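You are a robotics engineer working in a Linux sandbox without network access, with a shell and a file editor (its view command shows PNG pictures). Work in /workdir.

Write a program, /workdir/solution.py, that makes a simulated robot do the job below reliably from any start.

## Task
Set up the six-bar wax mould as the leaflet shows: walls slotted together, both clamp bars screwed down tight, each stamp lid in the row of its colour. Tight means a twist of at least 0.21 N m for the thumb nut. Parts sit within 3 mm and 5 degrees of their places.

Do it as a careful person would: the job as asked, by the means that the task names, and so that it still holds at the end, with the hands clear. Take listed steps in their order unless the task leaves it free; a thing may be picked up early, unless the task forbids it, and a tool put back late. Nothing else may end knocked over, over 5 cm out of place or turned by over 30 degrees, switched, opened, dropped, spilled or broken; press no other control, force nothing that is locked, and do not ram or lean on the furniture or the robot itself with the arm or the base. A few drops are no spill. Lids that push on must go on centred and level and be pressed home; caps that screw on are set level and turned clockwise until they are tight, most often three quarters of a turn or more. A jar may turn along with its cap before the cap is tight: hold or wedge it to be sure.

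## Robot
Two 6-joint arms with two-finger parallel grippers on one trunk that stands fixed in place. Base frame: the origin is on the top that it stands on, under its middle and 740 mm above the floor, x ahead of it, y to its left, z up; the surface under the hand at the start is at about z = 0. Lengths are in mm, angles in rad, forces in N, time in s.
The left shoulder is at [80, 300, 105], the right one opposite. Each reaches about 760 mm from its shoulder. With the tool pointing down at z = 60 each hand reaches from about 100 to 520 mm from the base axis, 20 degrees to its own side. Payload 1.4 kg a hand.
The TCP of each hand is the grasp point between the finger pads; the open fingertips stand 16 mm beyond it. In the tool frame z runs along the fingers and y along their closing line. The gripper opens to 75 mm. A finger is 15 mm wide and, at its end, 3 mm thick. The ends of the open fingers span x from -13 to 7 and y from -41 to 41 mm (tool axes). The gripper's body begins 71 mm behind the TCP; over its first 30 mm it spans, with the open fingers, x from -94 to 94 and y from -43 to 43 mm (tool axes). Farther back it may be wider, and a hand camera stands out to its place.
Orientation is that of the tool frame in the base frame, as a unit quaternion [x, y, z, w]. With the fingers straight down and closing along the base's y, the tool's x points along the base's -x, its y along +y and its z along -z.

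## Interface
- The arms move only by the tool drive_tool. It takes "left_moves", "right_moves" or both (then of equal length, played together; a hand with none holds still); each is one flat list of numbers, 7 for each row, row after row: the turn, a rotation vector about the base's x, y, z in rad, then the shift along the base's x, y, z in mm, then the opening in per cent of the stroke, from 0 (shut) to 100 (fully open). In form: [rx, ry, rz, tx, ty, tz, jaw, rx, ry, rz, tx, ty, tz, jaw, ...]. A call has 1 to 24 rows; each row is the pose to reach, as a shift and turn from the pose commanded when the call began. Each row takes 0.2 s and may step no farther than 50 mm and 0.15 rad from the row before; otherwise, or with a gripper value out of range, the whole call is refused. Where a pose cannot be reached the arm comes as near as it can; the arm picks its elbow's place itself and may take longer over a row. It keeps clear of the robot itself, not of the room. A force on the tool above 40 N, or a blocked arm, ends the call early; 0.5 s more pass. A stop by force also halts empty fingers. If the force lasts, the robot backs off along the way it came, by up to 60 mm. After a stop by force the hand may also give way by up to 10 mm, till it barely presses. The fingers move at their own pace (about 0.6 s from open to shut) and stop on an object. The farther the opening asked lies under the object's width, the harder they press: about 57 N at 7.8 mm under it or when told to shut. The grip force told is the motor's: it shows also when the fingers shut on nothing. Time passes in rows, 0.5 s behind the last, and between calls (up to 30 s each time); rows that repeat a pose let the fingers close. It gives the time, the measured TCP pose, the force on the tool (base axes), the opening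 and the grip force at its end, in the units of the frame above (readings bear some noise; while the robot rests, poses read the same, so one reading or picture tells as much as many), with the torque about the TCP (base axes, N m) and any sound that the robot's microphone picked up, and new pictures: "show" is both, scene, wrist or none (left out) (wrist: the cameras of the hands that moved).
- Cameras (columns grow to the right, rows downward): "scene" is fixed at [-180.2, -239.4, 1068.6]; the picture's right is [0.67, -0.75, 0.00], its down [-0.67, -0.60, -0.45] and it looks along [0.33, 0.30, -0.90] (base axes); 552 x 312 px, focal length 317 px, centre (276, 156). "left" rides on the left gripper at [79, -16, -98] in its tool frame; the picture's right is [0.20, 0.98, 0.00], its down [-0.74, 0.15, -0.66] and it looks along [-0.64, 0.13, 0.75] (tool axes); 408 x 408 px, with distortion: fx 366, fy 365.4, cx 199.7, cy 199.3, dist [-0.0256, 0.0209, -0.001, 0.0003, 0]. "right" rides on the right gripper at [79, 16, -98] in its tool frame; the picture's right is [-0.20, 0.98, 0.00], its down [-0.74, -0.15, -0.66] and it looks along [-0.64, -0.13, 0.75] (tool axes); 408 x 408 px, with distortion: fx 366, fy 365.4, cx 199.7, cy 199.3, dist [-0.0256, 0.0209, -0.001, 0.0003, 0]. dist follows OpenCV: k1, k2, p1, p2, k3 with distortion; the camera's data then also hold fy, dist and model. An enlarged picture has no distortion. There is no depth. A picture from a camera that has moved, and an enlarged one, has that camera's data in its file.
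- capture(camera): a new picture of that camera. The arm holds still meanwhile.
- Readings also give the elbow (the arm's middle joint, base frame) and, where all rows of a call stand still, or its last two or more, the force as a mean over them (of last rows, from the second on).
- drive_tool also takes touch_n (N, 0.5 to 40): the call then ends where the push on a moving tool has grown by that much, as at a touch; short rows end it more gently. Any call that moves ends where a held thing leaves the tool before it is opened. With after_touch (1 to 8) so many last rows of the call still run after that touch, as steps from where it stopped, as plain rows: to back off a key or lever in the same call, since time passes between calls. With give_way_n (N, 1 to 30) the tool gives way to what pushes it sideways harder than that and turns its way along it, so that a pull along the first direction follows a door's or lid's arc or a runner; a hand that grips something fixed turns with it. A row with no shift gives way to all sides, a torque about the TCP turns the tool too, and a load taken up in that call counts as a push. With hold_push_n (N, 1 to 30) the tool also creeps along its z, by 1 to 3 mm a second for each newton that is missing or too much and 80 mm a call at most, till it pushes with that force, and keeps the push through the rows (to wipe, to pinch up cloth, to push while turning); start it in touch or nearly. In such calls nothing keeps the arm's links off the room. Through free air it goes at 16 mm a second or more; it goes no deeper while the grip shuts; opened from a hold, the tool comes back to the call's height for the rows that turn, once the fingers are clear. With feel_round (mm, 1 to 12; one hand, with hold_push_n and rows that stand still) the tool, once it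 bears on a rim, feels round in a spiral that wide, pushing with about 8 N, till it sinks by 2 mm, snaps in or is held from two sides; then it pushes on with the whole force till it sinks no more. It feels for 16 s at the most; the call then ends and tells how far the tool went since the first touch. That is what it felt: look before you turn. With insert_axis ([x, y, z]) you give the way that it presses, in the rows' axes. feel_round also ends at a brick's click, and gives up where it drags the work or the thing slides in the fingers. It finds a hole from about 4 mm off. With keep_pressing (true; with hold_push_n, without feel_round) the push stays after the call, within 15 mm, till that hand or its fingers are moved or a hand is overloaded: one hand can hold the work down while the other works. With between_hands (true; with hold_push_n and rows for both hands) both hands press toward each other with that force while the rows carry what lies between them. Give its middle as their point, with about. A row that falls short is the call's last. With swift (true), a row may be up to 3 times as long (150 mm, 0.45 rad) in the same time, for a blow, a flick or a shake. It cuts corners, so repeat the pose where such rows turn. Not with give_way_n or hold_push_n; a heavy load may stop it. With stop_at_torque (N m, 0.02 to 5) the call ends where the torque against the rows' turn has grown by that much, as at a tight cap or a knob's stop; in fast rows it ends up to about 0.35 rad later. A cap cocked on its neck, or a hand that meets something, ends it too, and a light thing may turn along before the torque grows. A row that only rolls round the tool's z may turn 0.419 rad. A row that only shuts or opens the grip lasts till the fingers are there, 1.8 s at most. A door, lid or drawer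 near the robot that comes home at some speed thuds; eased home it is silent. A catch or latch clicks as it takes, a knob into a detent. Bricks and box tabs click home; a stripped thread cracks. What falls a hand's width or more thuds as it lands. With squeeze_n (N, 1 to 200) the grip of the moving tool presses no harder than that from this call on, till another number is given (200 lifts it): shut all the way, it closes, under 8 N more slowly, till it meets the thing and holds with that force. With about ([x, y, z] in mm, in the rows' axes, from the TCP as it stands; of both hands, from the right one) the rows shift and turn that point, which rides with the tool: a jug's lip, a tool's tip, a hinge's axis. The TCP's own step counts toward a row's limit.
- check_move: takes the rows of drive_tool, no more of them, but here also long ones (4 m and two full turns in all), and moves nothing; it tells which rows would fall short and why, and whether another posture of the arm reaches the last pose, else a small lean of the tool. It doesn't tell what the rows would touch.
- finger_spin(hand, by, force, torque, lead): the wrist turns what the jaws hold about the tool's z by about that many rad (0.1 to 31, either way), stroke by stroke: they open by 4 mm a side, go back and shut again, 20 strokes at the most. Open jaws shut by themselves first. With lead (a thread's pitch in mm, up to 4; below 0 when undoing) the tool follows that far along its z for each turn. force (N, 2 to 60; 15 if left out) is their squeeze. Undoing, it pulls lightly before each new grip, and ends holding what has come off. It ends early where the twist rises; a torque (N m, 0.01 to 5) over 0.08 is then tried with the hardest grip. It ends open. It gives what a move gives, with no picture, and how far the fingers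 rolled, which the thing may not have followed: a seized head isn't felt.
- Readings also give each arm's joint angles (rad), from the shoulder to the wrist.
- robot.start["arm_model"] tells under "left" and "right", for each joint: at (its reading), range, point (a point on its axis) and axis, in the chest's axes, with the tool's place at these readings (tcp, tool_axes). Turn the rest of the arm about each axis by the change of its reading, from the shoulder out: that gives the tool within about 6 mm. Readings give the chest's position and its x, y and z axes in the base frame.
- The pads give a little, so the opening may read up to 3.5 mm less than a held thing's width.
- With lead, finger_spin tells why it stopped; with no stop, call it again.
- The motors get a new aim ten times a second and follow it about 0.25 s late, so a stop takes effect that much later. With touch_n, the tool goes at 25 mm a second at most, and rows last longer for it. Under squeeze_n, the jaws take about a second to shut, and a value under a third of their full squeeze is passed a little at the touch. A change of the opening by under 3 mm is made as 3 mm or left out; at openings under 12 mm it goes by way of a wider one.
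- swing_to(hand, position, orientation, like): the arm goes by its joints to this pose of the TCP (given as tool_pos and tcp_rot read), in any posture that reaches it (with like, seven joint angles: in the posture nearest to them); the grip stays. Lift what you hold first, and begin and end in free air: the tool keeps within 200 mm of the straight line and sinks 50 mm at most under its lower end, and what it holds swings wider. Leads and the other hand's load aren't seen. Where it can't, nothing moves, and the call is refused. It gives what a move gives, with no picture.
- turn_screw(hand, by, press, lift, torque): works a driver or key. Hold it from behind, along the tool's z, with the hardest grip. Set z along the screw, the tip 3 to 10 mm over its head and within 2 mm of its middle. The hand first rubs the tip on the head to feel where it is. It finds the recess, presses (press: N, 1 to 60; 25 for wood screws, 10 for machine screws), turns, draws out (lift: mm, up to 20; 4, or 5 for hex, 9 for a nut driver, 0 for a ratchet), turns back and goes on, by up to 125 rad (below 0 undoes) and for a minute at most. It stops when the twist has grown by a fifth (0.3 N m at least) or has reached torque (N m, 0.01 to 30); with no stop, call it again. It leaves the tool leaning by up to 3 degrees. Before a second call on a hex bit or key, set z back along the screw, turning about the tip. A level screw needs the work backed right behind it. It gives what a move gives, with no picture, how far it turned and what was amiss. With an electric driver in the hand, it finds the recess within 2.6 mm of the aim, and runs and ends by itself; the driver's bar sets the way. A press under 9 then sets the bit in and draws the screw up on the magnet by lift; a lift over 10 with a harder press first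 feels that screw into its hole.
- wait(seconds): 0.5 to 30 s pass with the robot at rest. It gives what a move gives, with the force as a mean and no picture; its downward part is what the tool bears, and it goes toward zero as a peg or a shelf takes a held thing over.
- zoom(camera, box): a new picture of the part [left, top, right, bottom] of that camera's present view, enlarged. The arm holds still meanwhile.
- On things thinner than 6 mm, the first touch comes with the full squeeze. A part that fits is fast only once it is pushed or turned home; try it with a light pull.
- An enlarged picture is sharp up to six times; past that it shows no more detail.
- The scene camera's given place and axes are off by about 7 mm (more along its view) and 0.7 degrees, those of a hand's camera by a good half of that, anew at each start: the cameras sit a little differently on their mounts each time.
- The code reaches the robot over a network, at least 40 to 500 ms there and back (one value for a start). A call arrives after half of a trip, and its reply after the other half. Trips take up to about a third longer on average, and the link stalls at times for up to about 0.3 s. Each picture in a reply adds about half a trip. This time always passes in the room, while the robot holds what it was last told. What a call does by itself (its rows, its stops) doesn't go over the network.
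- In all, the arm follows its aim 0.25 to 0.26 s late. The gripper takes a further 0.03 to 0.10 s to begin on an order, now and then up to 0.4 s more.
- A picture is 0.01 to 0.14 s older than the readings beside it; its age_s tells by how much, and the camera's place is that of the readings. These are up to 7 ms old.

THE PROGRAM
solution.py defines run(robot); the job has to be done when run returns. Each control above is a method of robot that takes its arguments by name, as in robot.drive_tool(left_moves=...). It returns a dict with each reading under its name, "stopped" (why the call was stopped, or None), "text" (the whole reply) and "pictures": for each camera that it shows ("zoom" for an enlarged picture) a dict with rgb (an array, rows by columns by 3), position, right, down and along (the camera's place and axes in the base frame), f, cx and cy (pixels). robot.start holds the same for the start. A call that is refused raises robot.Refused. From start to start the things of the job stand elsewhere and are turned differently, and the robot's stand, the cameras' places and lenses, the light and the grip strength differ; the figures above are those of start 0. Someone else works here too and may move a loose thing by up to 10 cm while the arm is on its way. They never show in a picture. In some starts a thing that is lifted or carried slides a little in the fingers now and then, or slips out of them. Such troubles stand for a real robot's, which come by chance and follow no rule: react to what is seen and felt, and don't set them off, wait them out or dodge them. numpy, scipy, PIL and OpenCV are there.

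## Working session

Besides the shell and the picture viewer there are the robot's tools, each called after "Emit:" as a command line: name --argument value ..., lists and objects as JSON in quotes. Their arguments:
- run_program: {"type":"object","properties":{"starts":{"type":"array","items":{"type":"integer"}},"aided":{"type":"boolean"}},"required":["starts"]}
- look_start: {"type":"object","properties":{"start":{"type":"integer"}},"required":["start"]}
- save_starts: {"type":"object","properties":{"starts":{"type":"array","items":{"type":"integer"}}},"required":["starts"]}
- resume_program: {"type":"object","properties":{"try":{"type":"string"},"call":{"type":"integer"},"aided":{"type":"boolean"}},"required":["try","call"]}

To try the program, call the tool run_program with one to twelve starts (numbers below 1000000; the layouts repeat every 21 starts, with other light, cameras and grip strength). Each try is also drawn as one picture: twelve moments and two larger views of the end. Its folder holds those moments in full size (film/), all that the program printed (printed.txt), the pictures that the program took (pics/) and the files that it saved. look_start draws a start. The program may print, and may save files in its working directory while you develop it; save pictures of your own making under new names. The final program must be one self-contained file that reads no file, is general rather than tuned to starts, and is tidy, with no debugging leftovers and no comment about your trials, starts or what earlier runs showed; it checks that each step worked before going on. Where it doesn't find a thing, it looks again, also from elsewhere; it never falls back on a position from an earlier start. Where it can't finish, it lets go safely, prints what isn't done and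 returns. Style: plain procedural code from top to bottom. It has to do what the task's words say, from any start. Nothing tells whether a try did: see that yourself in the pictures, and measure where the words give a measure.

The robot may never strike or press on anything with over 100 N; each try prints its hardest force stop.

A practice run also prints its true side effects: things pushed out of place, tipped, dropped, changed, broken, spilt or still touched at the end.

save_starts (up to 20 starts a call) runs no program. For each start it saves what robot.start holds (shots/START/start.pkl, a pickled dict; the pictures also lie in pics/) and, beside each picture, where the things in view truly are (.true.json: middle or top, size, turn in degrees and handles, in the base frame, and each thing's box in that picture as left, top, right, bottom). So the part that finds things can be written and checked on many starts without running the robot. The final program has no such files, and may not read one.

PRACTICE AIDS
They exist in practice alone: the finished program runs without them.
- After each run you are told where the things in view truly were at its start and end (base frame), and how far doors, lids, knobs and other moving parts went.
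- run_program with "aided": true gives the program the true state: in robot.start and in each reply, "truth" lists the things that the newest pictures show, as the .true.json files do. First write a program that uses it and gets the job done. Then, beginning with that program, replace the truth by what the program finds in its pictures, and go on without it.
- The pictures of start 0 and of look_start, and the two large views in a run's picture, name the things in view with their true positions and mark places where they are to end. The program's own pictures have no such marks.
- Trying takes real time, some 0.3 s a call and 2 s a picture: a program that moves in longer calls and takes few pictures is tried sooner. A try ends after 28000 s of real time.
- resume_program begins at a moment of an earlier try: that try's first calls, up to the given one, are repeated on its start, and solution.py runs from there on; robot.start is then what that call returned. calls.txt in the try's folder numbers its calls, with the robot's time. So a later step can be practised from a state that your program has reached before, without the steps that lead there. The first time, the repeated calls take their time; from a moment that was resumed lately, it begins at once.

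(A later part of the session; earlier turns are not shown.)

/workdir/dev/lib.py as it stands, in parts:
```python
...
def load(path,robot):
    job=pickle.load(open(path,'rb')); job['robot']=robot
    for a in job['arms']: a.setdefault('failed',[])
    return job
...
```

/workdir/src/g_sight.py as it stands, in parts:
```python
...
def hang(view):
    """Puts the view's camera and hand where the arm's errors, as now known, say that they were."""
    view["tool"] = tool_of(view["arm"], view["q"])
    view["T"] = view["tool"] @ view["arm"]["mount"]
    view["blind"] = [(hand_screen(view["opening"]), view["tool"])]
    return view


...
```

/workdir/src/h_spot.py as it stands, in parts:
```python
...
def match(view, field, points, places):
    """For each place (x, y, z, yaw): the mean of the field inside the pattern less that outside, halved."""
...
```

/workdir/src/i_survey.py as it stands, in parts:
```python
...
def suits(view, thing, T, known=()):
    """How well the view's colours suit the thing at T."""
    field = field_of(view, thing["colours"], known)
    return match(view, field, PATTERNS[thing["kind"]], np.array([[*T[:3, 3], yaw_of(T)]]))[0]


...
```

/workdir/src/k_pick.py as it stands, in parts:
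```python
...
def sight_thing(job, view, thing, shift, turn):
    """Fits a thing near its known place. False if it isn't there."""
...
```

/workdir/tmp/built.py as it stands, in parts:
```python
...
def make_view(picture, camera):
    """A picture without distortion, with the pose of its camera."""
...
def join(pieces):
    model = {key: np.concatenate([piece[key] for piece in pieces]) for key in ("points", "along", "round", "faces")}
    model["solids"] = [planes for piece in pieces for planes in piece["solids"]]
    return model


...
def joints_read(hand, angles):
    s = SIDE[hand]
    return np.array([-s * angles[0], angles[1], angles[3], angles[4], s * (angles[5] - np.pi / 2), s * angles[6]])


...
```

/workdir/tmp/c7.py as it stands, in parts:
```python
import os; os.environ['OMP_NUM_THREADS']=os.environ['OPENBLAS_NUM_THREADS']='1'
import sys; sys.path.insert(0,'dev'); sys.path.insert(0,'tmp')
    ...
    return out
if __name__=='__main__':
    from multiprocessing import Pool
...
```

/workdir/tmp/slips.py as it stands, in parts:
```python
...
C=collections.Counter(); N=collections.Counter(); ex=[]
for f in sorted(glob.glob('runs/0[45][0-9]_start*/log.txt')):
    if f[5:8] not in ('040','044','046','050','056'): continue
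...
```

```bash
cd /workdir && ls runs/067_start144 | grep -v ck_ ; cat dev/whole.py; sed -n 80,200p dev/lib.py; cat dev/rec.py
```

```text
calls.txt
film
film.png
fits
fits.txt
log.txt
pics
printed.txt
solution.py
trace.txt
views.pkl
import sys; sys.path.insert(0,'/workdir/dev')
import lib
def run(robot): lib.whole(robot)
def load(path,robot):
    job=pickle.load(open(path,'rb')); job['robot']=robot
    for a in job['arms']: a.setdefault('failed',[])
    return job
def truth_report(job,truth):
    out=[]
    for t in truth:
        k=KIND.get(t['name'])
        if not k: continue
        c=[np.linalg.norm(x['T'][:2,3]-t['centre'][:2]) for x in job['things'] if x['kind']==k]
        out.append(min(c) if c else 999)
    return np.round(out)
def retone(v):
    v['tone']=cv2.GaussianBlur(v['rgb'].astype(np.float32),(0,0),0.6); return v
def lastck(run):
    import re
    return max(glob.glob(f'/workdir/runs/{run}/ck_*.pkl'),key=lambda f:int(re.findall(r'ck_(\d+)',f)[0]))
import os
_fit=fit; DEV={'robot':None,'k':0,'on':False}
def fit(views,model,guess,doubts,others=()):
    r=_fit(views,model,guess,doubts,others)
    if DEV['on']:
        os.makedirs('fits',exist_ok=True); DEV['k']+=1
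        name=next((k for k,m in MODELS.items() if m is model),'mould'); g=gap(guess,r['T'])
        im=draw(views[0],[(model,r['T'])]+[(dict(m,points=m['points'][:0],along=m['along'][:0],round=m['round'][:0],faces=m['faces'][:0]),T) for m,T in others],scale=1.5,spacing=7)
        t='%d %s met %.2f n %d off %.1f x %.2f'%(DEV['robot'].n,name,r['met'],r['count'],0,r['across'])
        cv2.imwrite('fits/%04d_%03d_%s.jpg'%(DEV['robot'].n,DEV['k'],name.replace(' ','')),label(im,t))
        open('fits.txt','a').write('%s %s %s\n'%(t,g[:3],g[3:]/DEG))
        pickle.dump(dict(view={k:v for k,v in views[0].items() if k not in ('tone','arm','colours','open')},model=name if name!='mould' else model,guess=guess,doubts=doubts,others=others,r=r),open('fits/%04d_%03d.pkl'%(DEV['robot'].n,DEV['k']),'wb')) if DEV.get('pk') else 0
    return r
def watch(robot,pk=False): DEV.update(robot=robot,on=True,pk=pk)
def peek(job,arm,target,dist=260,slope=45,boxes=((0,0,408,408),(140,110,270,240)),name='peek',bearing=None,extra=()):
    """debug: look at target with this arm without parking the other"""
    o=other_arm(job,arm); bends,tool=body_of(o,o['q'])
    B=[BENCH]+TRUNK+boxes_of(job['things']+job['fixtures'])+[rod(a,b,45) for a,b in zip(bends,bends[1:])]+[box(tool,(-94,112),(-85,85),(-170,16))]
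    best=None
    for d,sl,be,ro in product((dist,dist+60,dist+120),(slope,slope+10,slope+25),range(0,360,15),range(-120,121,30)):
        cam=pose(target)@attitude(be*DEG,(90-sl)*DEG)@pose(turn=(0,0,(90+ro)*DEG))@pose((0,0,-d),(-0.15,0,0))
        q,sp=solve(arm,cam@inverse(arm['mount']))
        c=(d-dist)/60+(sl-slope)/10+(0 if bearing is None else abs(wrap((be-bearing)*DEG))*3)+abs(ro)/200
        if sp>0 and (best is None or c<best[0]) and room_at(arm,q,B)>25: best=c,q
    swing(job,arm,best[1]); v=look(job,arm); u=project(v,np.array([target]))[0]
    ims=[v['rgb'][:,:,::-1]]
    for half in extra or (110,45):
        b=[int(x) for x in np.r_[np.clip(u-half,0,408-2*half),np.clip(u-half,0,408-2*half)+2*half]]
        ims.append(job['robot'].zoom(camera=arm['hand'],box=b)['pictures']['zoom']['rgb'][:,:,::-1])
    sheet([cv2.resize(np.ascontiguousarray(i),(540,540)) for i in ims],3,out=name+'.png'); return v
def resync(job,start):
    note(job,start)
    for a in job['arms']: a['aim']=a['q']

import time as _time
LOG=[]
def note_(*a):
    t=' '.join(('%.1f'%x if isinstance(x,float) else str(x)) for x in a)
    open('log.txt','a').write('%d   %s\n'%(DEV['robot'].n,t))
def note_sighting(kind,found,suit):
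    if DEV['on'] and (kind in FALLEN or DEV.get('sight')): note_('sighting',kind,found['T'][:3,3].round(),'yaw %.0f met %.2f suit %.2f loose %.1f'%(yaw_of(found['T'])/DEG,found['met'],suit,found['loose']))
def note_views(job,views):
    job['_views']=len(views); pickle.dump([{k:x for k,x in v.items() if k not in('tone','colours','open')} for v in views],open('views.pkl','wb'))
    note_('survey views',len(views),'lacking',lacking(job),job['rows'])
def note_move(job,m,goal):
    save(job)
    note_('MOVE',m['thing']['kind'],m['start'][:2,3].round(),'->',goal[:2,3],'relay %s'%m['end'][:2,3] if m['relay'] else '','cost %.1f'%m['cost'],m['arm']['hand'],'spot %.0f tilt %.0f bank %.0f head %.0f'%(m['grasp'][0,3],np.arcsin(-m['grasp'][2,0])/DEG,np.arcsin(m['grasp'][2,1])/DEG,(yaw_of(m['start']@m['grasp'])/DEG+180)%360),'t %.0f'%(_time.time()-DEV.setdefault('t0',_time.time())))
def note_outcome(job,m,o):
    k=m['thing']['kind']; tr=[(x['centre'],x['yaw'],x['tilt']) for x in job['robot'].seen if KIND.get(x['name'])==part_of(k) and np.linalg.norm(np.array(x['centre'][:2])-m['end'][:2,3])<30]
    note_('OUTCOME',o,tr)
    if not o and not (m['relay'] and o is False): print(job['robot'].n,k,'outcome',o,tr)
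def carry_on(robot,ck,pk=False):
    """continue a job from a checkpoint"""
    from rec import Rec
    import re
    robot=Rec(robot); robot.n=int(re.findall(r'ck_(\d+)',ck)[0]); job=load('/workdir/runs/'+ck,robot); watch(robot,pk)
    if not any(f['kind']=='rack' for f in job['fixtures']): job['fixtures'].insert(1,{'kind':'rack','T':job['plate']})
    job.pop('views',None)
    steps=[s for s in places(job) if not any(t['set'] and t['kind']==s[0] and np.linalg.norm(t['T'][:3,3]-(job['plate']@s[2])[:3,3])<12 for t in job['things'])]
    return job,steps
def finish(job,steps):
    while steps and fill(job,*steps[0]): steps.pop(0)
    for a in job['arms']: park(job,a)
    print('left',[s[0] for s in steps]); save(job)
_run=run
def whole(robot):
    from rec import Rec,Enough
    robot=Rec(robot); watch(robot)
    try: _run(robot)
    except Enough: print('CALL LIMIT')
TW=[]
def note_twist(t): TW.append(t)
def note_sweep(sweep,turned):
    note_('sweep',sweep,'turned',turned,'twists',np.max(TW[:30],initial=0),np.array(TW[-14:])); TW.clear()
"""Development wrapper: records every call."""
import pickle
class Enough(Exception): pass
class Rec:
    limit=4000; trace=True
    def __init__(s,robot): s.r=robot; s.start=robot.start; s.Refused=robot.Refused; s.n=0; s.truth={}; s.note(robot.start); s.last=robot.start
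    def note(s,o):
        s.seen=o.get('truth') or []
        if isinstance(s.seen,dict): s.seen=s.seen.get('things',s.seen)
    def __getattr__(s,name):
        f=getattr(s.r,name)
        def g(**k):
            s.n+=1
            if s.n>s.limit: raise Enough()
            o=f(**k); s.last=o
            if o.get('truth') is not None: s.note(o)
            if o.get('stopped'): print(s.n,'STOPPED',name,o['stopped'][:110]); open('log.txt','a').write('%d STOPPED %s\n'%(s.n,o['stopped']))
            for h in ('left','right'):
                F=o.get(h+'_wrist_force')
                if F is not None and sum(x*x for x in F)>22**2: open('log.txt','a').write('%d   FORCE %s %s %s\n'%(s.n,h,F,o.get(h+'_joint angles')))
            if s.trace and name=='drive_tool':
                h=[x for x in k if x.endswith('_moves')][0][:-6]
                open('trace.txt','a').write('%d rows %d last %s F %s M %s q %s jaw %s\n'%(s.n,len(k[h+'_moves'])//7,[round(x,3) for x in k[h+'_moves'][-7:]],o[h+'_wrist_force'],o[h+'_moment'],o[h+'_joint angles'],o[h+'_opening']))
            return o
        return g
```

```bash
cd /workdir && ls runs/067_start144/pics | wc -l; ls runs/067_start144/pics | sed -n 100,112p; sed -n 347,362p runs/067_start144/calls.txt | cut -c1-150; grep -E "^(348|349|350) " runs/067_start144/trace.txt; df -h /workdir | tail -1; grep -n "def joints_read" -A8 src/d_kin.py
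```

```text
424
1267_left.png
126_left.json
126_left.png
1280_left.json
1280_left.png
1283_left.json
1283_left.png
1297_left.json
1297_left.png
129_left.json
129_left.png
1301_left.json
1301_left.png
347 643.5 s capture
348 647.1 s drive_tool
349 652.4 s drive_tool
350 653.6 s wait
351 653.9 s capture
352 654.4 s check_move
353 656.0 s drive_tool
354 657.3 s wait
355 657.6 s capture
356 659.8 s drive_tool
357 661.1 s wait
358 661.4 s capture
359 663.2 s drive_tool
360 664.8 s drive_tool
361 666.3 s drive_tool
362 668.0 s drive_tool
348 rows 2 last [0.0, 0.0, 0.0, 0.0, 0.0, 0.0, 26.667] F [0.1, 0.1, 1.2] M [0.0, 0.03, -0.05] q [0.4, -0.22, 0.0, 2.072, 0.887, 1.85, 1.56] jaw 20.4
349 rows 22 last [0.52, 0.101, -1.145, -18.936, 564.162, -37.121, 26.667] F [-5.1, -9.3, -2.7] M [0.05, 0.06, 0.1] q [-1.08, 0.913, 0.0, 0.641, 1.304, 1.187, -1.075] jaw 20.4
/dev/vda        252G   20G   63G  24% /
57:def joints_read(hand, angles):
58-    s = SIDE[hand]
59-    return np.array([-s * angles[0], angles[1], angles[3], angles[4], s * (angles[5] - np.pi / 2), s * angles[6]])
60-
61-
62-def attitude(heading, tilt=0.0, bank=0.0):
63-    """The tool pointing down, with its fingers leaning by tilt toward the heading and by bank across it."""
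64-    return pose(turn=(0, 0, heading)) @ pose(turn=(bank, 0, 0)) @ pose(turn=(0, -tilt, 0)) @ DOWN
65-
```

```bash
cd /workdir && cat runs/067_start144/pics/351_left.json | cut -c1-600; cat > tmp/st.py <<'E'
"""collect the views of the picks: st.py prefixes -> tmp/st.pkl"""
import os; os.environ['OMP_NUM_THREADS']=os.environ['OPENBLAS_NUM_THREADS']='1'
import sys,re,json; sys.path.insert(0,'/workdir/dev')
from lib import *
import lib
cv2.setNumThreads(1)
def picks(run):
    R=f'/workdir/runs/{run}'; log=open(R+'/log.txt').read().splitlines(); tr={}
    for l in open(R+'/trace.txt'):
        m=re.match(r'(\d+) rows.* q (\[.*\]) jaw ([\d.]+)',l); tr[int(m[1])]=(json.loads(m[2]),float(m[3]))
    pics={int(os.path.basename(f).split('_')[0]):f for f in glob.glob(R+'/pics/*.png') if re.match(r'\d+_(left|right)\.png',os.path.basename(f))}
    for i,l in enumerate(log):
        m=re.match(r'(\d+) +MOVE (.*?) \[ *(-?[\d.]+) +(-?[\d.]+)\].* (left|right) spot',l)
        if not m: continue
        n=int(m[1]); nxt=next((x for x in log[i+1:] if 'gripped' in x or 'OUTCOME' in x),None)
        if nxt is None: continue
        end=int(nxt.split()[0]); calls=[c for c in sorted(pics) if n<c<=end][:3]
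        if calls and os.path.exists(f'{R}/ck_{n}.pkl'):
            yield dict(run=run,n=n,kind=m[2],xy=np.array([float(m[3]),float(m[4])]),hand=m[5],ok='gripped' in nxt,shots=[(c,pics[c],tr[max(k for k in tr if k<c)]) for c in calls])
def setup(p):
    job=pickle.load(open(f"/workdir/runs/{p['run']}/ck_{p['n']}.pkl",'rb')); arm=job['arms'][HANDS.index(p['hand'])]
    th=min([t for t in job['things'] if t['kind']==p['kind']],key=lambda t:np.linalg.norm(t['T'][:2,3]-p['xy']))
    V=[]
    for c,f,(q,jaw) in p['shots']:
        j=json.load(open(f[:-3]+'json')); j['rgb']=cv2.imread(f)[:,:,::-1]
        v=make_view(j,None); v.update(arm=arm,q=joints_read(p['hand'],q),opening=round(jaw),call=c); V.append(hang(v))
    return job,th,V
def one(run):
    out=[]
    for p in picks(run):
        job,th,V=setup(p); rows=[]
        for v,(s,t) in zip(V,((5,3),(1.5,.8),(1.2,.6))):
            last={}; _f=lib.fit
            def rec(*a,**k): last['r']=_f(*a,**k); return last['r']
            lib.fit=rec; T0=th['T']; ok=sight_thing(job,v,th,s,t); lib.fit=_f; r=last['r']
            rows.append(dict(call=v['call'],ok=ok,met=r['met'],across=r['across'],count=r['count'],suit=suits(v,th,r['T']),shift=gap(T0,r['T'])[:3],T=th['T']))
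        out.append(dict(p,rows=rows,level=th['level']))
    return out
if __name__=='__main__':
    from multiprocessing import Pool
    runs=[f.split('/')[-2] for p in sys.argv[2:] for f in sorted(glob.glob(f'/workdir/runs/{p}*/trace.txt'))]
    R=sum(Pool(2).map(one,runs,1),[]); pickle.dump(R,open(sys.argv[1],'wb')); print(len(R))
E
time python3 tmp/st.py tmp/st_old.pkl 067 064 056
```

```text
333cat: runs/067_start144/pics/351_left.json: No such file or directory

real	0m45.635s
user	1m17.155s
sys	0m8.320s
```

```bash
cd /workdir && ls runs/067_start144/pics | sort -n | sed -n 120,150p | tr '\n' ' '; cat runs/067_start144/pics/126_left.json | cut -c1-700; grep capture runs/067_start144/calls.txt | sed -n 58,76p | tr '\n' ';'
```

```text
212_left.png 222_left.json 222_left.png 226_left.json 226_left.png 238_left.json 238_left.png 242_left.json 242_left.png 247_left.json 247_left.png 255_left.json 255_left.png 263_left.json 263_left.png 266_left.json 266_left.png 281_left.json 281_left.png 286_left.json 286_left.png 290_left.json 290_left.png 296_left.json 296_left.png 304_left.json 304_left.png 307_left.json 307_left.png 319_left.json 319_left.png {"position": [314.1, 705.1, 352.0], "right": [-0.0093, -0.8177, -0.5756], "down": [-0.9917, -0.0662, 0.1101], "along": [-0.1283, 0.5719, -0.8103], "f": 366.0, "cx": 199.7, "cy": 199.3, "fy": 365.4, "dist": [-0.0256, 0.0209, -0.001, 0.0003, 0], "model": "radial", "age_s": 0.05}
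188 349.6 s capture;191 353.4 s capture;202 381.0 s capture;206 389.1 s capture;210 393.2 s capture;218 403.0 s capture;225 416.9 s capture;228 421.0 s capture;242 453.9 s capture;246 462.4 s capture;250 466.3 s capture;256 473.5 s capture;263 487.2 s capture;266 491.3 s capture;277 519.5 s capture;281 528.8 s capture;285 533.1 s capture;289 538.1 s capture;297 553.5 s capture;
```

```bash
cd /workdir && python3 - <<'E'
s=open('tmp/st.py').read()
s=s.replace("    for i,l in enumerate(log):\n","    caps=[int(l.split()[0]) for l in open(R+'/calls.txt') if l.strip().endswith('capture')]; fs=[pics[k] for k in sorted(pics) if k>0]\n    if len(caps)!=len(fs): print(run,len(caps),len(fs))\n    pics=dict(zip(caps,fs))\n    for i,l in enumerate(log):\n",1)
open('tmp/st.py','w').write(s)
E
time python3 tmp/st.py tmp/st_old.pkl 067 064 056; cat > tmp/st2.py <<'E'
import pickle,sys,numpy as np
np.set_printoptions(precision=2,suppress=True,linewidth=170)
R=pickle.load(open(sys.argv[1],'rb'))
for kind in sorted({p['kind'] for p in R}):
    P=[p for p in R if p['kind']==kind and p['ok'] and len(p['rows'])==3]
    if not P: continue
    print(kind,len(P))
    for k in range(3):
        print('  view',k,*[n+' '+str(np.quantile([p['rows'][k][n] for p in P],[0,.02,.1,.5])) for n in ('met','across','suit')],'shift',np.quantile([np.linalg.norm(p['rows'][k]['shift']) for p in P],[.5,.9,1]))
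for p in R:
    if not p['ok'] or not all(r['ok'] for r in p['rows']): print(p['run'],p['n'],p['kind'],p['ok'],' | '.join('%d met %.2f x %.2f suit %.2f %s'%(r['ok'],r['met'],r['across'],r['suit'],r['shift'].round()) for r in p['rows']))
E
python3 tmp/st2.py tmp/st_old.pkl
```

```text
446
bar 49
  view 0 met [0.82 0.83 0.91 0.99] across [0.57 0.58 0.86 0.99] suit [0.26 0.32 0.41 0.51] shift [ 2.41  6.05 12.85]
  view 1 met [0.83 0.85 0.9  0.98] across [0.72 0.77 0.85 0.97] suit [0.   0.11 0.2  0.37] shift [1.35 3.16 7.78]
  view 2 met [0.83 0.83 0.85 0.97] across [0.8  0.8  0.86 0.96] suit [0.   0.03 0.11 0.25] shift [1.47 3.46 5.49]
lid 141
  view 0 met [0.78 0.83 0.87 0.93] across [0.64 0.69 0.79 0.9 ] suit [0.5  0.55 0.62 0.74] shift [2.75 5.1  8.23]
  view 1 met [0.7  0.74 0.82 0.91] across [0.52 0.57 0.66 0.88] suit [0.54 0.61 0.68 0.83] shift [1.3  2.97 3.92]
  view 2 met [0.55 0.7  0.77 0.89] across [0.47 0.56 0.65 0.87] suit [0.19 0.33 0.5  0.73] shift [1.23 2.57 3.68]
long wall 76
  view 0 met [0.79 0.81 0.85 0.92] across [0.46 0.47 0.61 0.8 ] suit [0.18 0.21 0.23 0.31] shift [2.03 4.08 7.63]
  view 1 met [0.75 0.76 0.8  0.89] across [0.36 0.67 0.71 0.82] suit [0.17 0.2  0.22 0.28] shift [1.24 2.25 4.7 ]
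  view 2 met [0.72 0.76 0.84 0.92] across [0.14 0.2  0.53 0.85] suit [0.   0.06 0.08 0.12] shift [1.3  2.09 3.22]
nut 52
  view 0 met [0.78 0.79 0.85 0.91] across [0.7  0.75 0.79 0.87] suit [0.68 0.7  0.89 1.  ] shift [ 2.8   4.97 10.89]
  view 1 met [0.75 0.77 0.86 0.92] across [0.72 0.73 0.8  0.89] suit [0.6  0.65 0.78 0.95] shift [1.5  2.56 4.42]
  view 2 met [0.65 0.71 0.86 0.93] across [0.61 0.7  0.84 0.91] suit [0.34 0.39 0.42 0.7 ] shift [1.05 1.87 2.51]
rolled nut 2
  view 0 met [0.6  0.6  0.6  0.62] across [0.44 0.44 0.45 0.5 ] suit [0.86 0.86 0.86 0.88] shift [3.   3.33 3.42]
  view 1 met [0.67 0.67 0.68 0.72] across [0.61 0.61 0.62 0.68] suit [0.74 0.74 0.75 0.77] shift [1.89 2.5  2.65]
  view 2 met [0.71 0.72 0.73 0.79] across [0.55 0.56 0.58 0.66] suit [0.54 0.54 0.54 0.54] shift [0.6  0.64 0.66]
short wall 99
  view 0 met [0.29 0.71 0.84 0.91] across [0.03 0.06 0.3  0.8 ] suit [-0.27  0.28  0.32  0.49] shift [ 3.16  7.09 11.7 ]
  view 1 met [0.56 0.6  0.79 0.89] across [0.06 0.31 0.38 0.78] suit [-0.1   0.26  0.4   0.51] shift [1.85 3.39 6.94]
  view 2 met [0.61 0.77 0.84 0.91] across [0.46 0.59 0.72 0.86] suit [-0.02  0.18  0.33  0.46] shift [1.44 2.58 6.52]
067_start141 864 lid False 1 met 0.95 x 0.92 suit 0.79 [-1.  1.  1.] | 0 met 0.29 x 0.27 suit -0.01 [ 1.  4. -2.]
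067_start141 873 lid False 0 met 0.36 x 0.28 suit 0.19 [-14.  11.  -5.]
067_start144 347 short wall False 1 met 0.77 x 0.01 suit -0.18 [-7. 11. -6.] | 1 met 0.55 x 0.01 suit -0.10 [ 1. -1.  3.] | 1 met 0.55 x 0.03 suit -0.04 [-0.  1. -4.]
067_start144 519 short wall False 1 met 0.57 x 0.06 suit -0.20 [-7.  9. -3.] | 0 met 0.44 x 0.07 suit -0.10 [-0. -3. -1.]
067_start144 529 short wall True 0 met 0.29 x 0.22 suit -0.27 [-6.  5.  2.] | 1 met 0.60 x 0.57 suit -0.10 [ 0.  3. -0.] | 1 met 0.61 x 0.59 suit -0.02 [ 0.  0. -0.]
067_start144 890 nut False 1 met 0.81 x 0.77 suit 0.98 [-2.  1.  1.] | 1 met 0.78 x 0.74 suit 0.95 [ 1. -0.  1.] | 1 met 0.79 x 0.78 suit 0.95 [-1. -0. -0.]
067_start252 811 lid False 1 met 0.86 x 0.81 suit 0.90 [ 1. -1. -0.] | 0 met 0.25 x 0.22 suit -0.05 [-1. -0. -1.]
067_start252 820 lid False 0 met 0.26 x 0.21 suit -0.08 [ 4.  1. -4.]
067_start294 800 rolled nut False 1 met 0.93 x 0.89 suit 0.80 [-5.  1.  1.]
056_start117 998 lid False 1 met 0.80 x 0.72 suit 0.65 [ 1.  1. -1.] | 0 met 0.05 x 0.03 suit -0.05 [-0.  1.  1.]
056_start117 1135 lid False 0 met 0.08 x 0.02 suit -0.04 [7. 0. 1.]
056_start118 710 nut False 1 met 0.86 x 0.83 suit 1.00 [-2. -1.  1.] | 0 met 0.11 x 0.11 suit 0.00 [ 2.  3. -2.]
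056_start118 725 nut False 0 met 0.18 x 0.10 suit 0.00 [-6. -0.  0.]
056_start118 1201 nut False 1 met 0.89 x 0.85 suit 1.00 [-1.  3. -0.]
056_start119 1007 nut False 1 met 0.84 x 0.79 suit 1.00 [2. 1. 2.] | 1 met 0.89 x 0.84 suit 0.98 [-1. -0.  1.] | 1 met 0.92 x 0.86 suit 0.85 [-2.  1.  1.]
056_start121 824 nut False 1 met 0.99 x 0.97 suit 1.00 [-1.  1. -2.]
056_start122 972 lid False 1 met 0.93 x 0.85 suit 0.89 [ 0. -6. -0.] | 0 met 0.25 x 0.09 suit -0.23 [ 4. -5. -1.]
056_start122 982 lid False 0 met 0.34 x 0.20 suit -0.35 [ 1. -7.  3.]
056_start123 704 nut False 1 met 0.96 x 0.95 suit 1.00 [-2. -1. -2.]
056_start123 727 nut False 1 met 0.87 x 0.85 suit 1.00 [-1.  0. -0.]
056_start123 1039 nut False 1 met 0.88 x 0.85 suit 1.00 [-4. -1.  1.] | 1 met 0.88 x 0.84 suit 0.98 [ 0. -0.  1.] | 1 met 0.82 x 0.77 suit 0.98 [0. 0. 0.]
056_start123 1096 nut False 1 met 0.95 x 0.95 suit 1.00 [ 0.  1. -3.]
056_start123 1143 nut False 1 met 0.84 x 0.79 suit 0.98 [-0. -1.  1.] | 1 met 0.77 x 0.73 suit 0.85 [ 0.  1. -1.] | 1 met 0.74 x 0.72 suit 0.85 [1. 0. 2.]
056_start124 723 nut False 1 met 0.88 x 0.83 suit 1.00 [ 0. -1.  1.] | 0 met 0.21 x 0.15 suit -0.06 [-0. -0. -1.]
056_start124 764 nut False 0 met 0.10 x 0.04 suit 0.00 [ 7. -3.  0.]
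056_start125 836 upturned nut False 0 met 0.17 x 0.14 suit 0.00 [-8. -6.  4.]
056_start128 865 lid False 1 met 0.87 x 0.73 suit 0.70 [-0.  5. -2.] | 0 met 0.18 x 0.09 suit -0.20 [ 1. -0.  1.]
056_start128 987 lid False 0 met 0.22 x 0.19 suit -0.21 [ 7. 10. -1.]
real	1m26.185s
user	2m30.355s
sys	0m14.047s
```

```bash
cd /workdir && cat src/j_plan.py
```

```text
# ---------------------------------------------------------------- choosing how to move a part

TIP_HEIGHTS = {"long wall": 12.0, "short wall": 12.0, "bar": 4.5, "nut": 5.5, "lid": 13.5,
               "flat long wall": 2.0, "flat short wall": 2.0, "upturned nut": 2.0, "rolled nut": 5.0}
GRIP_SPOTS = {"long wall": (0, 12, 25, 65, 80, 100), "short wall": (0, 22, 31.5, 40, 76), "bar": (0, 7, 14, 45, 80),
              "flat long wall": (20, 70, 90), "flat short wall": (31.5,), "rolled nut": (0,)}
PAD = np.array([-1.5, 0.0, 9.0])
BANKS = {"long wall": (15, 25, 33, 40, 46), "short wall": (15, 25, 33, 40, 46), "nut": (5, 10)}
GAPE, RELAY_COST = 12.0, 4.0


@cache
def grasps(kind):
    """Poses of the tool in the part's frame, each with a cost for leaning and for lying off the middle."""
    spots = sorted({sign * spot for spot in GRIP_SPOTS.get(kind, (0,)) for sign in (1, -1)})
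    options = []
    headings = range(0, SYMMETRY[kind], 15 if kind == "lid" else 180)
    for spot, heading, tilt in product(spots, headings, range(-40, 46, 5)):
        tool = attitude(heading * DEG, tilt * DEG) @ pose(-PAD)
        lowest = carry(tool, finger_points(0, FINGER_Z) * [1, 0, 1])[:, 2].min()
        options.append((pose((spot, 0, TIP_HEIGHTS[kind] - lowest)) @ tool, (tilt / 25) ** 2 + (spot / 50) ** 2))
    return options


def opening_for(kind, bank=0.0):
    return WIDTHS[kind] + GAPE + 15 * abs(np.sin(bank))


def tipped(kind, T, bank):
    """Where a part that stands at T gets to when pads that lean across it by `bank` close on it."""
    height = 3 + (opening_for(kind, bank) / 2 + 3) * abs(np.sin(bank))
    return T @ pose((0, 0, height), (bank, 0, 0)) @ pose((0, 0, -TIP_HEIGHTS[kind]))


def crowding(arm, q, robot, opening):
    """By how much the arm is nearer to the robot itself than is surely allowed."""
    return max(((40, 15, 15) - gaps_at(arm, q, robot, opening)).max(), 0)


def effort(arm, tool, around, opening, least, bold=False):
    """A cost for working with the tool at this pose; infinite where it can't be done.

    `around` holds the boxes of the things and those of the robot; a bold pose is left for the robot to judge.
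    """
    q, spare = solve(arm, tool)
    spare = min(spare - least, solve(arm, raised(tool, 32))[1]) if spare > least else 0
    room = gaps_at(arm, q, around[0], opening)[:2].min() if spare > 0 else 0
    if room < 1.5:
        return np.inf
    crowded = crowding(arm, q, around[1], opening)
    if crowded > 13 and (gaps_at(arm, q, around[1], opening) < ((1.5, -25, -25) if bold else 1.5)).any():
        return np.inf
    failures = sum(np.linalg.norm(gap(tool, other) * [1, 1, 1, 80, 80, 80]) < 22 for other in arm["failed"])
    return 20 / (spare + 10) + 6 / (min(room, 6) + 1) - 6 / 7 + crowded / 8 + 5 * failures


def efforts(job, thing, poses, opening, least, wanted=True, bold=False):
    """The effort for each arm, each grasp and each of the thing's poses."""
    options = grasps(thing["kind"])
    table = np.full((len(HANDS), len(options), len(poses)), np.inf)
    for arm, rows, asked in zip(job["arms"], table, np.broadcast_to(wanted, table.shape[:2])):
        around = clutter(job, arm, thing), robot_boxes(job, arm)
        for index in np.flatnonzero(asked):
            rows[index] = [effort(arm, T @ options[index][0], around, opening, least, bold) for T in poses]
    return {"poses": poses, "table": table, "least": table.min(2)}


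def squeeze(job, arm, tool):
    """A cost for a pose that the robot only just allows so near to itself; infinite if it doesn't."""
    inward = min(((place - tool[:3, 3]) * [1, 1, 0] for place in (foot(arm["hand"]), 0 * UP)), key=np.linalg.norm)
    inward /= np.linalg.norm(inward)
    cost = np.inf
    for margin, price in ((0, 6), (3, 3), (6, 0)):
        if "no clear posture" in verdict(job, arm, pose(margin * inward - UP) @ tool):
            break
        cost = price
    return cost


def strike_refused(job, kind, takes, worst):
    """Asks the robot about the grasps that crowd it, best first, till it has allowed a few; strikes out the others."""
    for arm, table in zip(job["arms"], takes["table"]):
        costs, allowed, robot = table + [[cost] for _, cost in grasps(kind)], 0, robot_boxes(job, arm)
        for index, twin in np.argwhere(np.isfinite(costs))[np.argsort(costs[np.isfinite(costs)])]:
            tool = takes["poses"][twin] @ grasps(kind)[index][0]
            crowded = crowding(arm, solve(arm, tool)[0], robot, opening_for(kind)) > 0
            hopeful = allowed < 16 and costs[index, twin] < worst
            extra = np.inf if crowded else 0
            if crowded and hopeful:
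                park(job, other_arm(job, arm))
                set_jaw(job, arm, opening_for(kind))
                extra = squeeze(job, arm, tool)
            table[index, twin] += extra
            allowed += 1 / (1 + extra)
    takes["least"] = takes["table"].min(2)


def taking(job, thing, worst):
    """The efforts of taking the thing; where that is hard, the hand may lean across a nut or a wall on the bench."""
    kind = thing["kind"]
    poses = twins(kind, thing["T"])
    if kind in WALLS and any(other["kind"] in FALLEN for other in job["things"]):
        poses += [raised(T, 6) for T in poses]
    takes = efforts(job, thing, poses, opening_for(kind) - 2, 3, bold=True)
    strike_refused(job, kind, takes, worst)
    for bank in np.array(BANKS.get(kind, ())) * DEG:
        hard = takes["least"].min() > 1.3 + bank / (15 * DEG) or np.isfinite(takes["table"]).sum() < 6
        if thing["level"] == 0 and hard:
            leans = [tipped(kind, T, side * bank) for T in poses for side in (1, -1)]
            leaning = efforts(job, thing, leans, opening_for(kind, bank) - 2, 3, bold=True)
            leaning["table"] += bank / (15 * DEG) + RELAY_COST * (kind == "nut")
            strike_refused(job, kind, leaning, worst)
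            takes = {"poses": takes["poses"] + leans, "table": np.dstack([takes["table"], leaning["table"]]),
                     "least": np.minimum(takes["least"], leaning["least"])}
    return takes


def putting(job, thing, goal):
    """The efforts of putting the thing into the mould; a nut needs room to be turned clockwise."""
    kind = thing["kind"]
    poses = twins(kind, job["plate"] @ goal)
    opening = WIDTHS[kind] + (10 if kind == "nut" else 4)
    puts = efforts(job, thing, [raised(T, 5 * (kind == "bar")) for T in poses], opening, 12)
    if kind == "nut":
        runs = np.cumprod([np.isfinite(np.roll(puts["table"], step, axis=2)) for step in range(1, 9)], axis=0).sum(0)
        puts["table"] += np.where(runs >= 3, 12 / np.maximum(runs, 1) - 1.5, np.inf)
    return dict(puts, poses=poses, least=puts["table"].min(2))


def righting(job, thing):
    """The efforts of setting a fallen nut down a quarter turn nearer to upright; a flat wall is handed over instead."""
    kind = thing["kind"]
    if part_of(kind) in WALLS:
        table = np.zeros((len(HANDS), len(grasps(kind)), 1))
        return {"poses": [thing["T"]], "table": table, "least": table[..., 0]}
    rolls = [pose(turn=(0, angle * DEG, 0)) for angle in ((-80,) if kind == "rolled nut" else (-80, 80))]
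    rolls = [raised(roll, -carry(roll, part_points(kind))[:, 2].min()) for roll in rolls]
    spots = [spot for hand in HANDS for spot in islice(free_spots(job, dict(thing, kind="nut"), [hand]), 2)]
    poses = [T @ roll for spot in spots for T in twins("nut", spot)[::2] for roll in rolls]
    steep = [abs(grasp[2, 0]) > 0.5 for grasp, _ in grasps(kind)]
    return efforts(job, thing, poses, opening_for(kind) - 2, 8, steep)


def best_move(job, thing, takes, puts):
    """The cheapest way to take the thing and put it down with one grasp."""
    totals = takes["least"] + puts["least"] + [cost for _, cost in grasps(thing["kind"])]
    hand, index = np.unravel_index(np.argmin(totals), totals.shape)
    start, end = (side["poses"][np.argmin(side["table"][hand, index])] for side in (takes, puts))
    twin = min(twins(thing["kind"], thing["T"]), key=lambda T: np.linalg.norm(gap(T, start)[3:]))
    return {"cost": totals.min(), "thing": thing, "arm": job["arms"][hand], "start": twin, "end": end, "relay": False,
            "grasp": inverse(twin) @ start @ grasps(thing["kind"])[index][0]}


def free_spots(job, thing, hands):
    """Poses on the bench with room round the thing, the handiest for these hands first."""
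    kind = thing["kind"]
    others = [other for other in job["things"] + job["fixtures"] if other is not thing]
    boxes, points = TRUNK + boxes_of(others), part_points(kind) * [1, 1, 0]
    corner = np.maximum(job["plate"][:2, 3] - (350, 560), (20, -np.inf))
    cells = corners_of(np.arange(0, 500, 20), np.arange(-600, 601, 20), (0,))
    strain = sum((np.linalg.norm(cells - foot(hand) * [1, 1, 0], axis=1) - 310) ** 2 for hand in hands)
    found = []
    for cell, yaw in product(cells[np.argsort(strain)], range(0, SYMMETRY[kind], 30)):
        T = flat(*cell, yaw * DEG)
        fresh = all(np.linalg.norm(gap(T, other) * [1, 1, 1, 200, 200, 200]) > 50 for other in found)
        if fresh and (carry(T, points)[:, :2] > corner).all() and distances(carry(T, points), boxes).min() > 22:
            found.append(T)
            yield T


def relays(job, thing, takes, puts):
    """Moves to free spots from which the thing is then put in, each with the cost of both moves."""
    options = []
    hands = [HANDS[np.argmin(side["least"].min(1))] for side in (takes, puts)]
    for spot in islice(free_spots(job, thing, hands), 14):
        wanted = np.isfinite(takes["least"]) | np.isfinite(puts["least"])
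        there = efforts(job, thing, twins(thing["kind"], spot), opening_for(thing["kind"]) - 2, 8, wanted)
        first, second = best_move(job, thing, takes, there), best_move(job, thing, there, puts)
        options.append(dict(first, cost=first["cost"] + second["cost"] + RELAY_COST, relay=True))
    return options


def next_move(job, things, goal):
    """The best move that brings one of these things into its place, or nearer to it. None if there is none."""
    puts = righting(job, things[0]) if things[0]["kind"] in FALLEN else putting(job, things[0], goal)
    takes, moves = [], []
    for thing in sorted(things, key=lambda thing: -distances(thing["T"][None, :3, 3], TRUNK)[0]):
        takes.append(taking(job, thing, min([move["cost"] for move in moves], default=np.inf)))
        moves.append(best_move(job, thing, takes[-1], puts))
    easiest = np.argmin([take["least"].min() for take in takes])
    if min(move["cost"] for move in moves) > takes[easiest]["least"].min() + RELAY_COST + 1.5:
        moves += relays(job, moves[easiest]["thing"], takes[easiest], puts)
    best = min(moves, key=lambda move: move["cost"])
    return best if np.isfinite(best["cost"]) else None
```

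```bash
cd /workdir && cat src/l_place.py
```

```text
# ---------------------------------------------------------------- putting parts into the mould

def line_up(job, arm, T, allowed):
    """Brings the held part to the pose T of the mould's frame, by sight. Returns the mould's pose, or None."""
    for _ in range(4):
        view = look(job, arm)
        if dropped(arm):
            return None
        sight_held(job, view)
        mould = sight_mould(job, view, [(MODELS[arm["held"]["kind"]], view["tool"] @ arm["grip"])])
        mould = job["plate"] if mould is None else mould
        target = mould @ T @ inverse(arm["grip"])
        if np.linalg.norm(gap(tool_of(arm), target)[:3]) < 9:
            settle(job, arm, target, allowed)
            return mould
        glide(job, arm, raised(target, 3), 12)
    return None


def shaken(T, force, shift, turn, count):
    """Steps that circle about T and rock about its upright."""
    twists = [np.array([shift * np.cos(angle), shift * np.sin(angle), 0, 0, 0, turn * DEG * np.sin(1.5 * angle)])
              for angle in np.arange(count) * np.pi / 3]
    return [(nudge(T, twist), force) for twist in twists] + [(T, force)] * 2


def sunk(arm, goal):
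    """How far the highest corner of the held part is over its place in the goal; infinite if it was lost."""
    points = part_points(arm["held"]["kind"])
    return np.inf if dropped(arm) else (carry(held_at(arm), points) - carry(goal, points))[:, 2].max()


def put_long_wall(job, arm, goal):
    """Dips one corner into the groove, pushes it to the groove's side and end, and lays the wall down."""
    end = 1 if inverse(arm["grip"])[0, 3] >= 0 else -1
    side = 1 if (job["plate"] @ goal)[:3, 1] @ ((job["plate"] @ goal)[:3, 3] - foot(arm["hand"])) < 0 else -1
    corner = np.array([151 * end, 4 * side, 0])

    def dipped(short, across, height, roll, pitch):
        turn = pose(turn=(0, end * pitch * DEG, 0)) @ pose(turn=(-side * roll * DEG, 0, 0))
        return goal @ pose(corner + [-end * short, side * across, height]) @ turn @ pose(-corner)

    mould = line_up(job, arm, dipped(9, -4, 10, 7, 3), within(1, 2, 0.6, 0.5))
    if mould is None:
        return False
    along, across = ((mould @ goal)[:3, :2] * [end, side]).T
    for height in (2.5, 1, -0.5):
        steps = [(held_at(arm), 0 * UP), (mould @ dipped(9, -4, 10, 7, 3), 0 * UP),
                 (mould @ dipped(9, -4, height + 1, 7, 3), -0.6 * UP),
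                 (mould @ dipped(9, 2, height, 7, 3), 0.8 * across - 0.8 * UP),
                 (mould @ dipped(9, 1, 0, 3, 3), 0.3 * across - 0.8 * UP)]
        bear(job, arm, between(steps, (5, 5, 8, 6)), corner)
        note_("corner", carry(inverse(mould @ goal) @ held_at(arm), corner) - corner)
        if (carry(held_at(arm), corner) - carry(mould @ goal, corner))[2] < 1.8:
            break
    steps = [steps[-1], (mould @ dipped(5, 0, 0, 0, 3), -0.6 * UP),
             (mould @ dipped(-2, 0, 0, 0, 3), 2 * along - 0.6 * UP),
             (mould @ dipped(-1, 0, 0, 0, -0.3), 2 * along - 0.6 * UP)]
    bear(job, arm, between(steps, (3, 7, 12)), corner)
    note_("laid", gap(mould @ goal, held_at(arm))[:3], sunk(arm, mould @ goal))
    bear(job, arm, shaken(mould @ goal, -6 * UP, 1.5, 0.4, 12))
    relax(job, arm)
    note_("pressed", gap(mould @ goal, held_at(arm))[:3], sunk(arm, mould @ goal))
    return sunk(arm, mould @ goal) < 3.5


def put_short_wall(job, arm, goal):
    """Lowers the wall into the notches; where its own notches miss, it tries a little farther along them."""
    mould = line_up(job, arm, raised(goal, 33), within(0.8, 2, 0.6, 0.5))
    if mould is None:
        return False
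    for shift in (0, 2.5, -2.5, 5, -5):
        seat = mould @ goal @ flat(shift, 0)
        steps = [(held_at(arm), 0 * UP), (raised(seat, 19), 0 * UP), (raised(seat, 17), 0 * UP),
                 (raised(seat, 8), -2 * UP), (seat, -5 * UP)]
        bear(job, arm, between(steps, (6, 3, 5, 4)))
        note_("down", shift, gap(seat, held_at(arm))[:3], sunk(arm, seat))
        if not 6 < sunk(arm, seat) < np.inf:
            break
    bear(job, arm, shaken(seat, -6 * UP, 1.5, 0.6, 12))
    relax(job, arm)
    note_("pressed", gap(seat, held_at(arm))[:3], sunk(arm, seat))
    return sunk(arm, seat) < 5


def dab(job, arm, top, spot):
    """Lowers the held part at this spot beside the pose `top` till it bears on something. Returns where it got to."""
    steps = ((3, 0), (3, 0), (3, 0), (2, 0), (1, 0), (0, 0), (-1.5, 0), (-3, 0), (-4, 1), (-5, 2), (-5, 2))
    bear(job, arm, [(pose(spot + height * UP) @ top, -force * UP) for height, force in steps])
    return gap(top, held_at(arm))[:3]


def feel_in(job, arm, goal, rim, play):
    """Feels the height of the rim, then dabs the held part at the likeliest spots till it sinks below that.

    `rim` is how far over its seat the part stands when it misses by more than `play`. Returns the seat, or None.
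    """
    mould = line_up(job, arm, raised(goal, rim + 3), within(0.6, 1.5, 0.6, 0.4))
    if mould is None:
        return None
    top = raised(mould @ goal, rim)
    top = raised(top, max(dab(job, arm, top, 4.5 * top[:3, 0])[2], -2.5))
    note_("rim", top[2, 3] - (mould @ goal)[2, 3] - rim)
    spots = corners_of(np.arange(-5, 5.1, 0.4), np.arange(-5, 5.1, 0.4), (0,))
    close = np.linalg.norm(spots[:, None] - spots, axis=2) < 1.25 * play
    chance, bias = np.exp(-np.linalg.norm(spots, axis=1) / 0.9), np.zeros(3)
    for _ in range(35):
        wanted = spots[np.argmax(close @ chance)]
        landed = dab(job, arm, top, wanted - bias)
        note_("dab", wanted[:2], landed)
        if dropped(arm):
            return None
        if landed[2] < -3.3:
            return pose(landed * [0.5, 0.5, 0]) @ raised(top, -rim)
        chance = chance * (1 - 0.85 * np.exp(-0.5 * ((spots - landed)[:, :2] ** 2).sum(1) / play ** 2))
        bias += 0.4 * (landed - wanted) * [1, 1, 0]
    return None


def put_bar(job, arm, goal):
    """Finds the stud, and sways the bar outward till it is past the raised middles of the short walls."""
    seat = feel_in(job, arm, goal, STUD_TOP - BAR_SEAT, 0.8)
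    if seat is None:
        return False
    outward = job["plate"][:3, 0] * np.sign(goal[0, 3])
    bear(job, arm, between([(held_at(arm), 0 * UP), (raised(seat, 10), -UP), (raised(seat, 2), -3 * UP)], (6, 6)))
    note_("low", gap(seat, held_at(arm))[:3], sunk(arm, seat))
    sway = np.sin(np.outer(np.linspace(0, 2 * np.pi, 24), (3, 3, 0, 0, 0, 2))) * [0.5, 1, 0, 0, 0, 0.6 * DEG]
    for reach in (2.5, 4):
        bear(job, arm, [(nudge(raised(seat, 2), reach * twist), outward - 2.5 * UP) for twist in sway])
        note_("swayed", gap(seat, held_at(arm))[:3], sunk(arm, seat))
    bear(job, arm, [(raised(seat, 2), 0.7 * outward - 2 * UP)] * 5)
    relax(job, arm)
    return sunk(arm, seat) < 15


PITCH, THREAD = 1.25, 7.5


def twist_of(arm):
    """The clockwise twist on the held nut in N m, from how far the wrist's roll trails its aim."""
    lag = (arm["q"] - arm["aim"])[5] - play_of(arm, arm["q"])[5]
    return STIFFNESS[5] * lag / 1000 / -tool_of(arm)[2, 2]


def take_again(job, arm, T):
    """Finds the nut on its stud near T and grips it anew. Returns where it is, or None."""
    nut = arm["held"]
    for _ in range(3):
        nut["T"], nut["level"] = T, None
        set_jaw(job, arm, opening_for("nut"))
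        if close_in(job, arm, nut, inverse(arm["grip"])):
            set_jaw(job, arm, 0)
            note_("again", arm["opening"], gap(T, nut["T"])[:3])
            if not dropped(arm):
                return nut["T"]
    return None


def put_nut(job, arm, goal):
    """Sets the nut on the stud and turns it clockwise, stroke by stroke. True once the twist stays high."""
    seat = feel_in(job, arm, goal, STUD_TOP - NUT_SEAT, 0.8)
    if seat is None:
        return False
    bear(job, arm, shaken(raised(seat, THREAD), -2 * UP, 1, 0, 6))
    note_("on", gap(seat, held_at(arm))[:3])
    around, back = (clutter(job, arm), robot_boxes(job, arm)), inverse(arm["grip"])
    costs = [effort(arm, seat @ flat(0, 0, 0, -angle * DEG) @ back, around, 37, 9) for angle in range(5, 121, 5)]
    sweep = max(5 * np.cumprod(np.isfinite(costs)).sum(), 30)
    angle, turned, twist, firm = 0, 0, 0, 0

    def nut_at(degrees):
        return seat @ flat(0, 0, max(THREAD - PITCH * turned / 360, 0), -degrees * DEG)

    while firm < 3 and turned < 3600:
        if angle >= sweep or dropped(arm):
            relax(job, arm)
            set_jaw(job, arm, 39)
            follow(job, arm, [solve(arm, nut_at(degrees) @ back)[0] for degrees in np.linspace(angle, 0, 8)[1:]], 40)
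            set_jaw(job, arm, 0)
            angle = 0
            if dropped(arm):
                seen = take_again(job, arm, nut_at(0))
                if seen is None:
                    break
                seat = pose((seen - nut_at(0))[:3, 3]) @ seat
        step = min(8 if twist > 0.2 else 30 if turned > 1700 else 120, sweep - angle)
        angles = angle + np.linspace(0, step, 2 + int(step / 6))[1:]
        bear(job, arm, [(nut_at(degrees), -1.5 * UP * (turned < 360)) for degrees in angles])
        angle, turned, twist = angle + step, turned + step, twist_of(arm)
        firm += int(twist > 0.42 and turned > 1500) + 3 * int(twist > 0.68)
        note_twist(twist)
    note_sweep(sweep, turned)
    relax(job, arm)
    tight = firm >= 2 and turned >= 1200
    if not tight:
        set_jaw(job, arm, opening_for("nut"))
    return tight


def put_lid(job, arm, goal):
    """Finds the cell's mouth and presses the lid's plug into it."""
    seat = feel_in(job, arm, goal, WALL_TOP - LID_SEAT, 0.8)
    if seat is None:
        return False
    bear(job, arm, shaken(seat, -3 * UP, 1, 0.5, 6))
    relax(job, arm)
    note_("pressed", gap(seat, held_at(arm))[:3], sunk(arm, seat))
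    return sunk(arm, seat) < 3


PUT = {"long wall": put_long_wall, "short wall": put_short_wall, "bar": put_bar, "nut": put_nut, "lid": put_lid}
```

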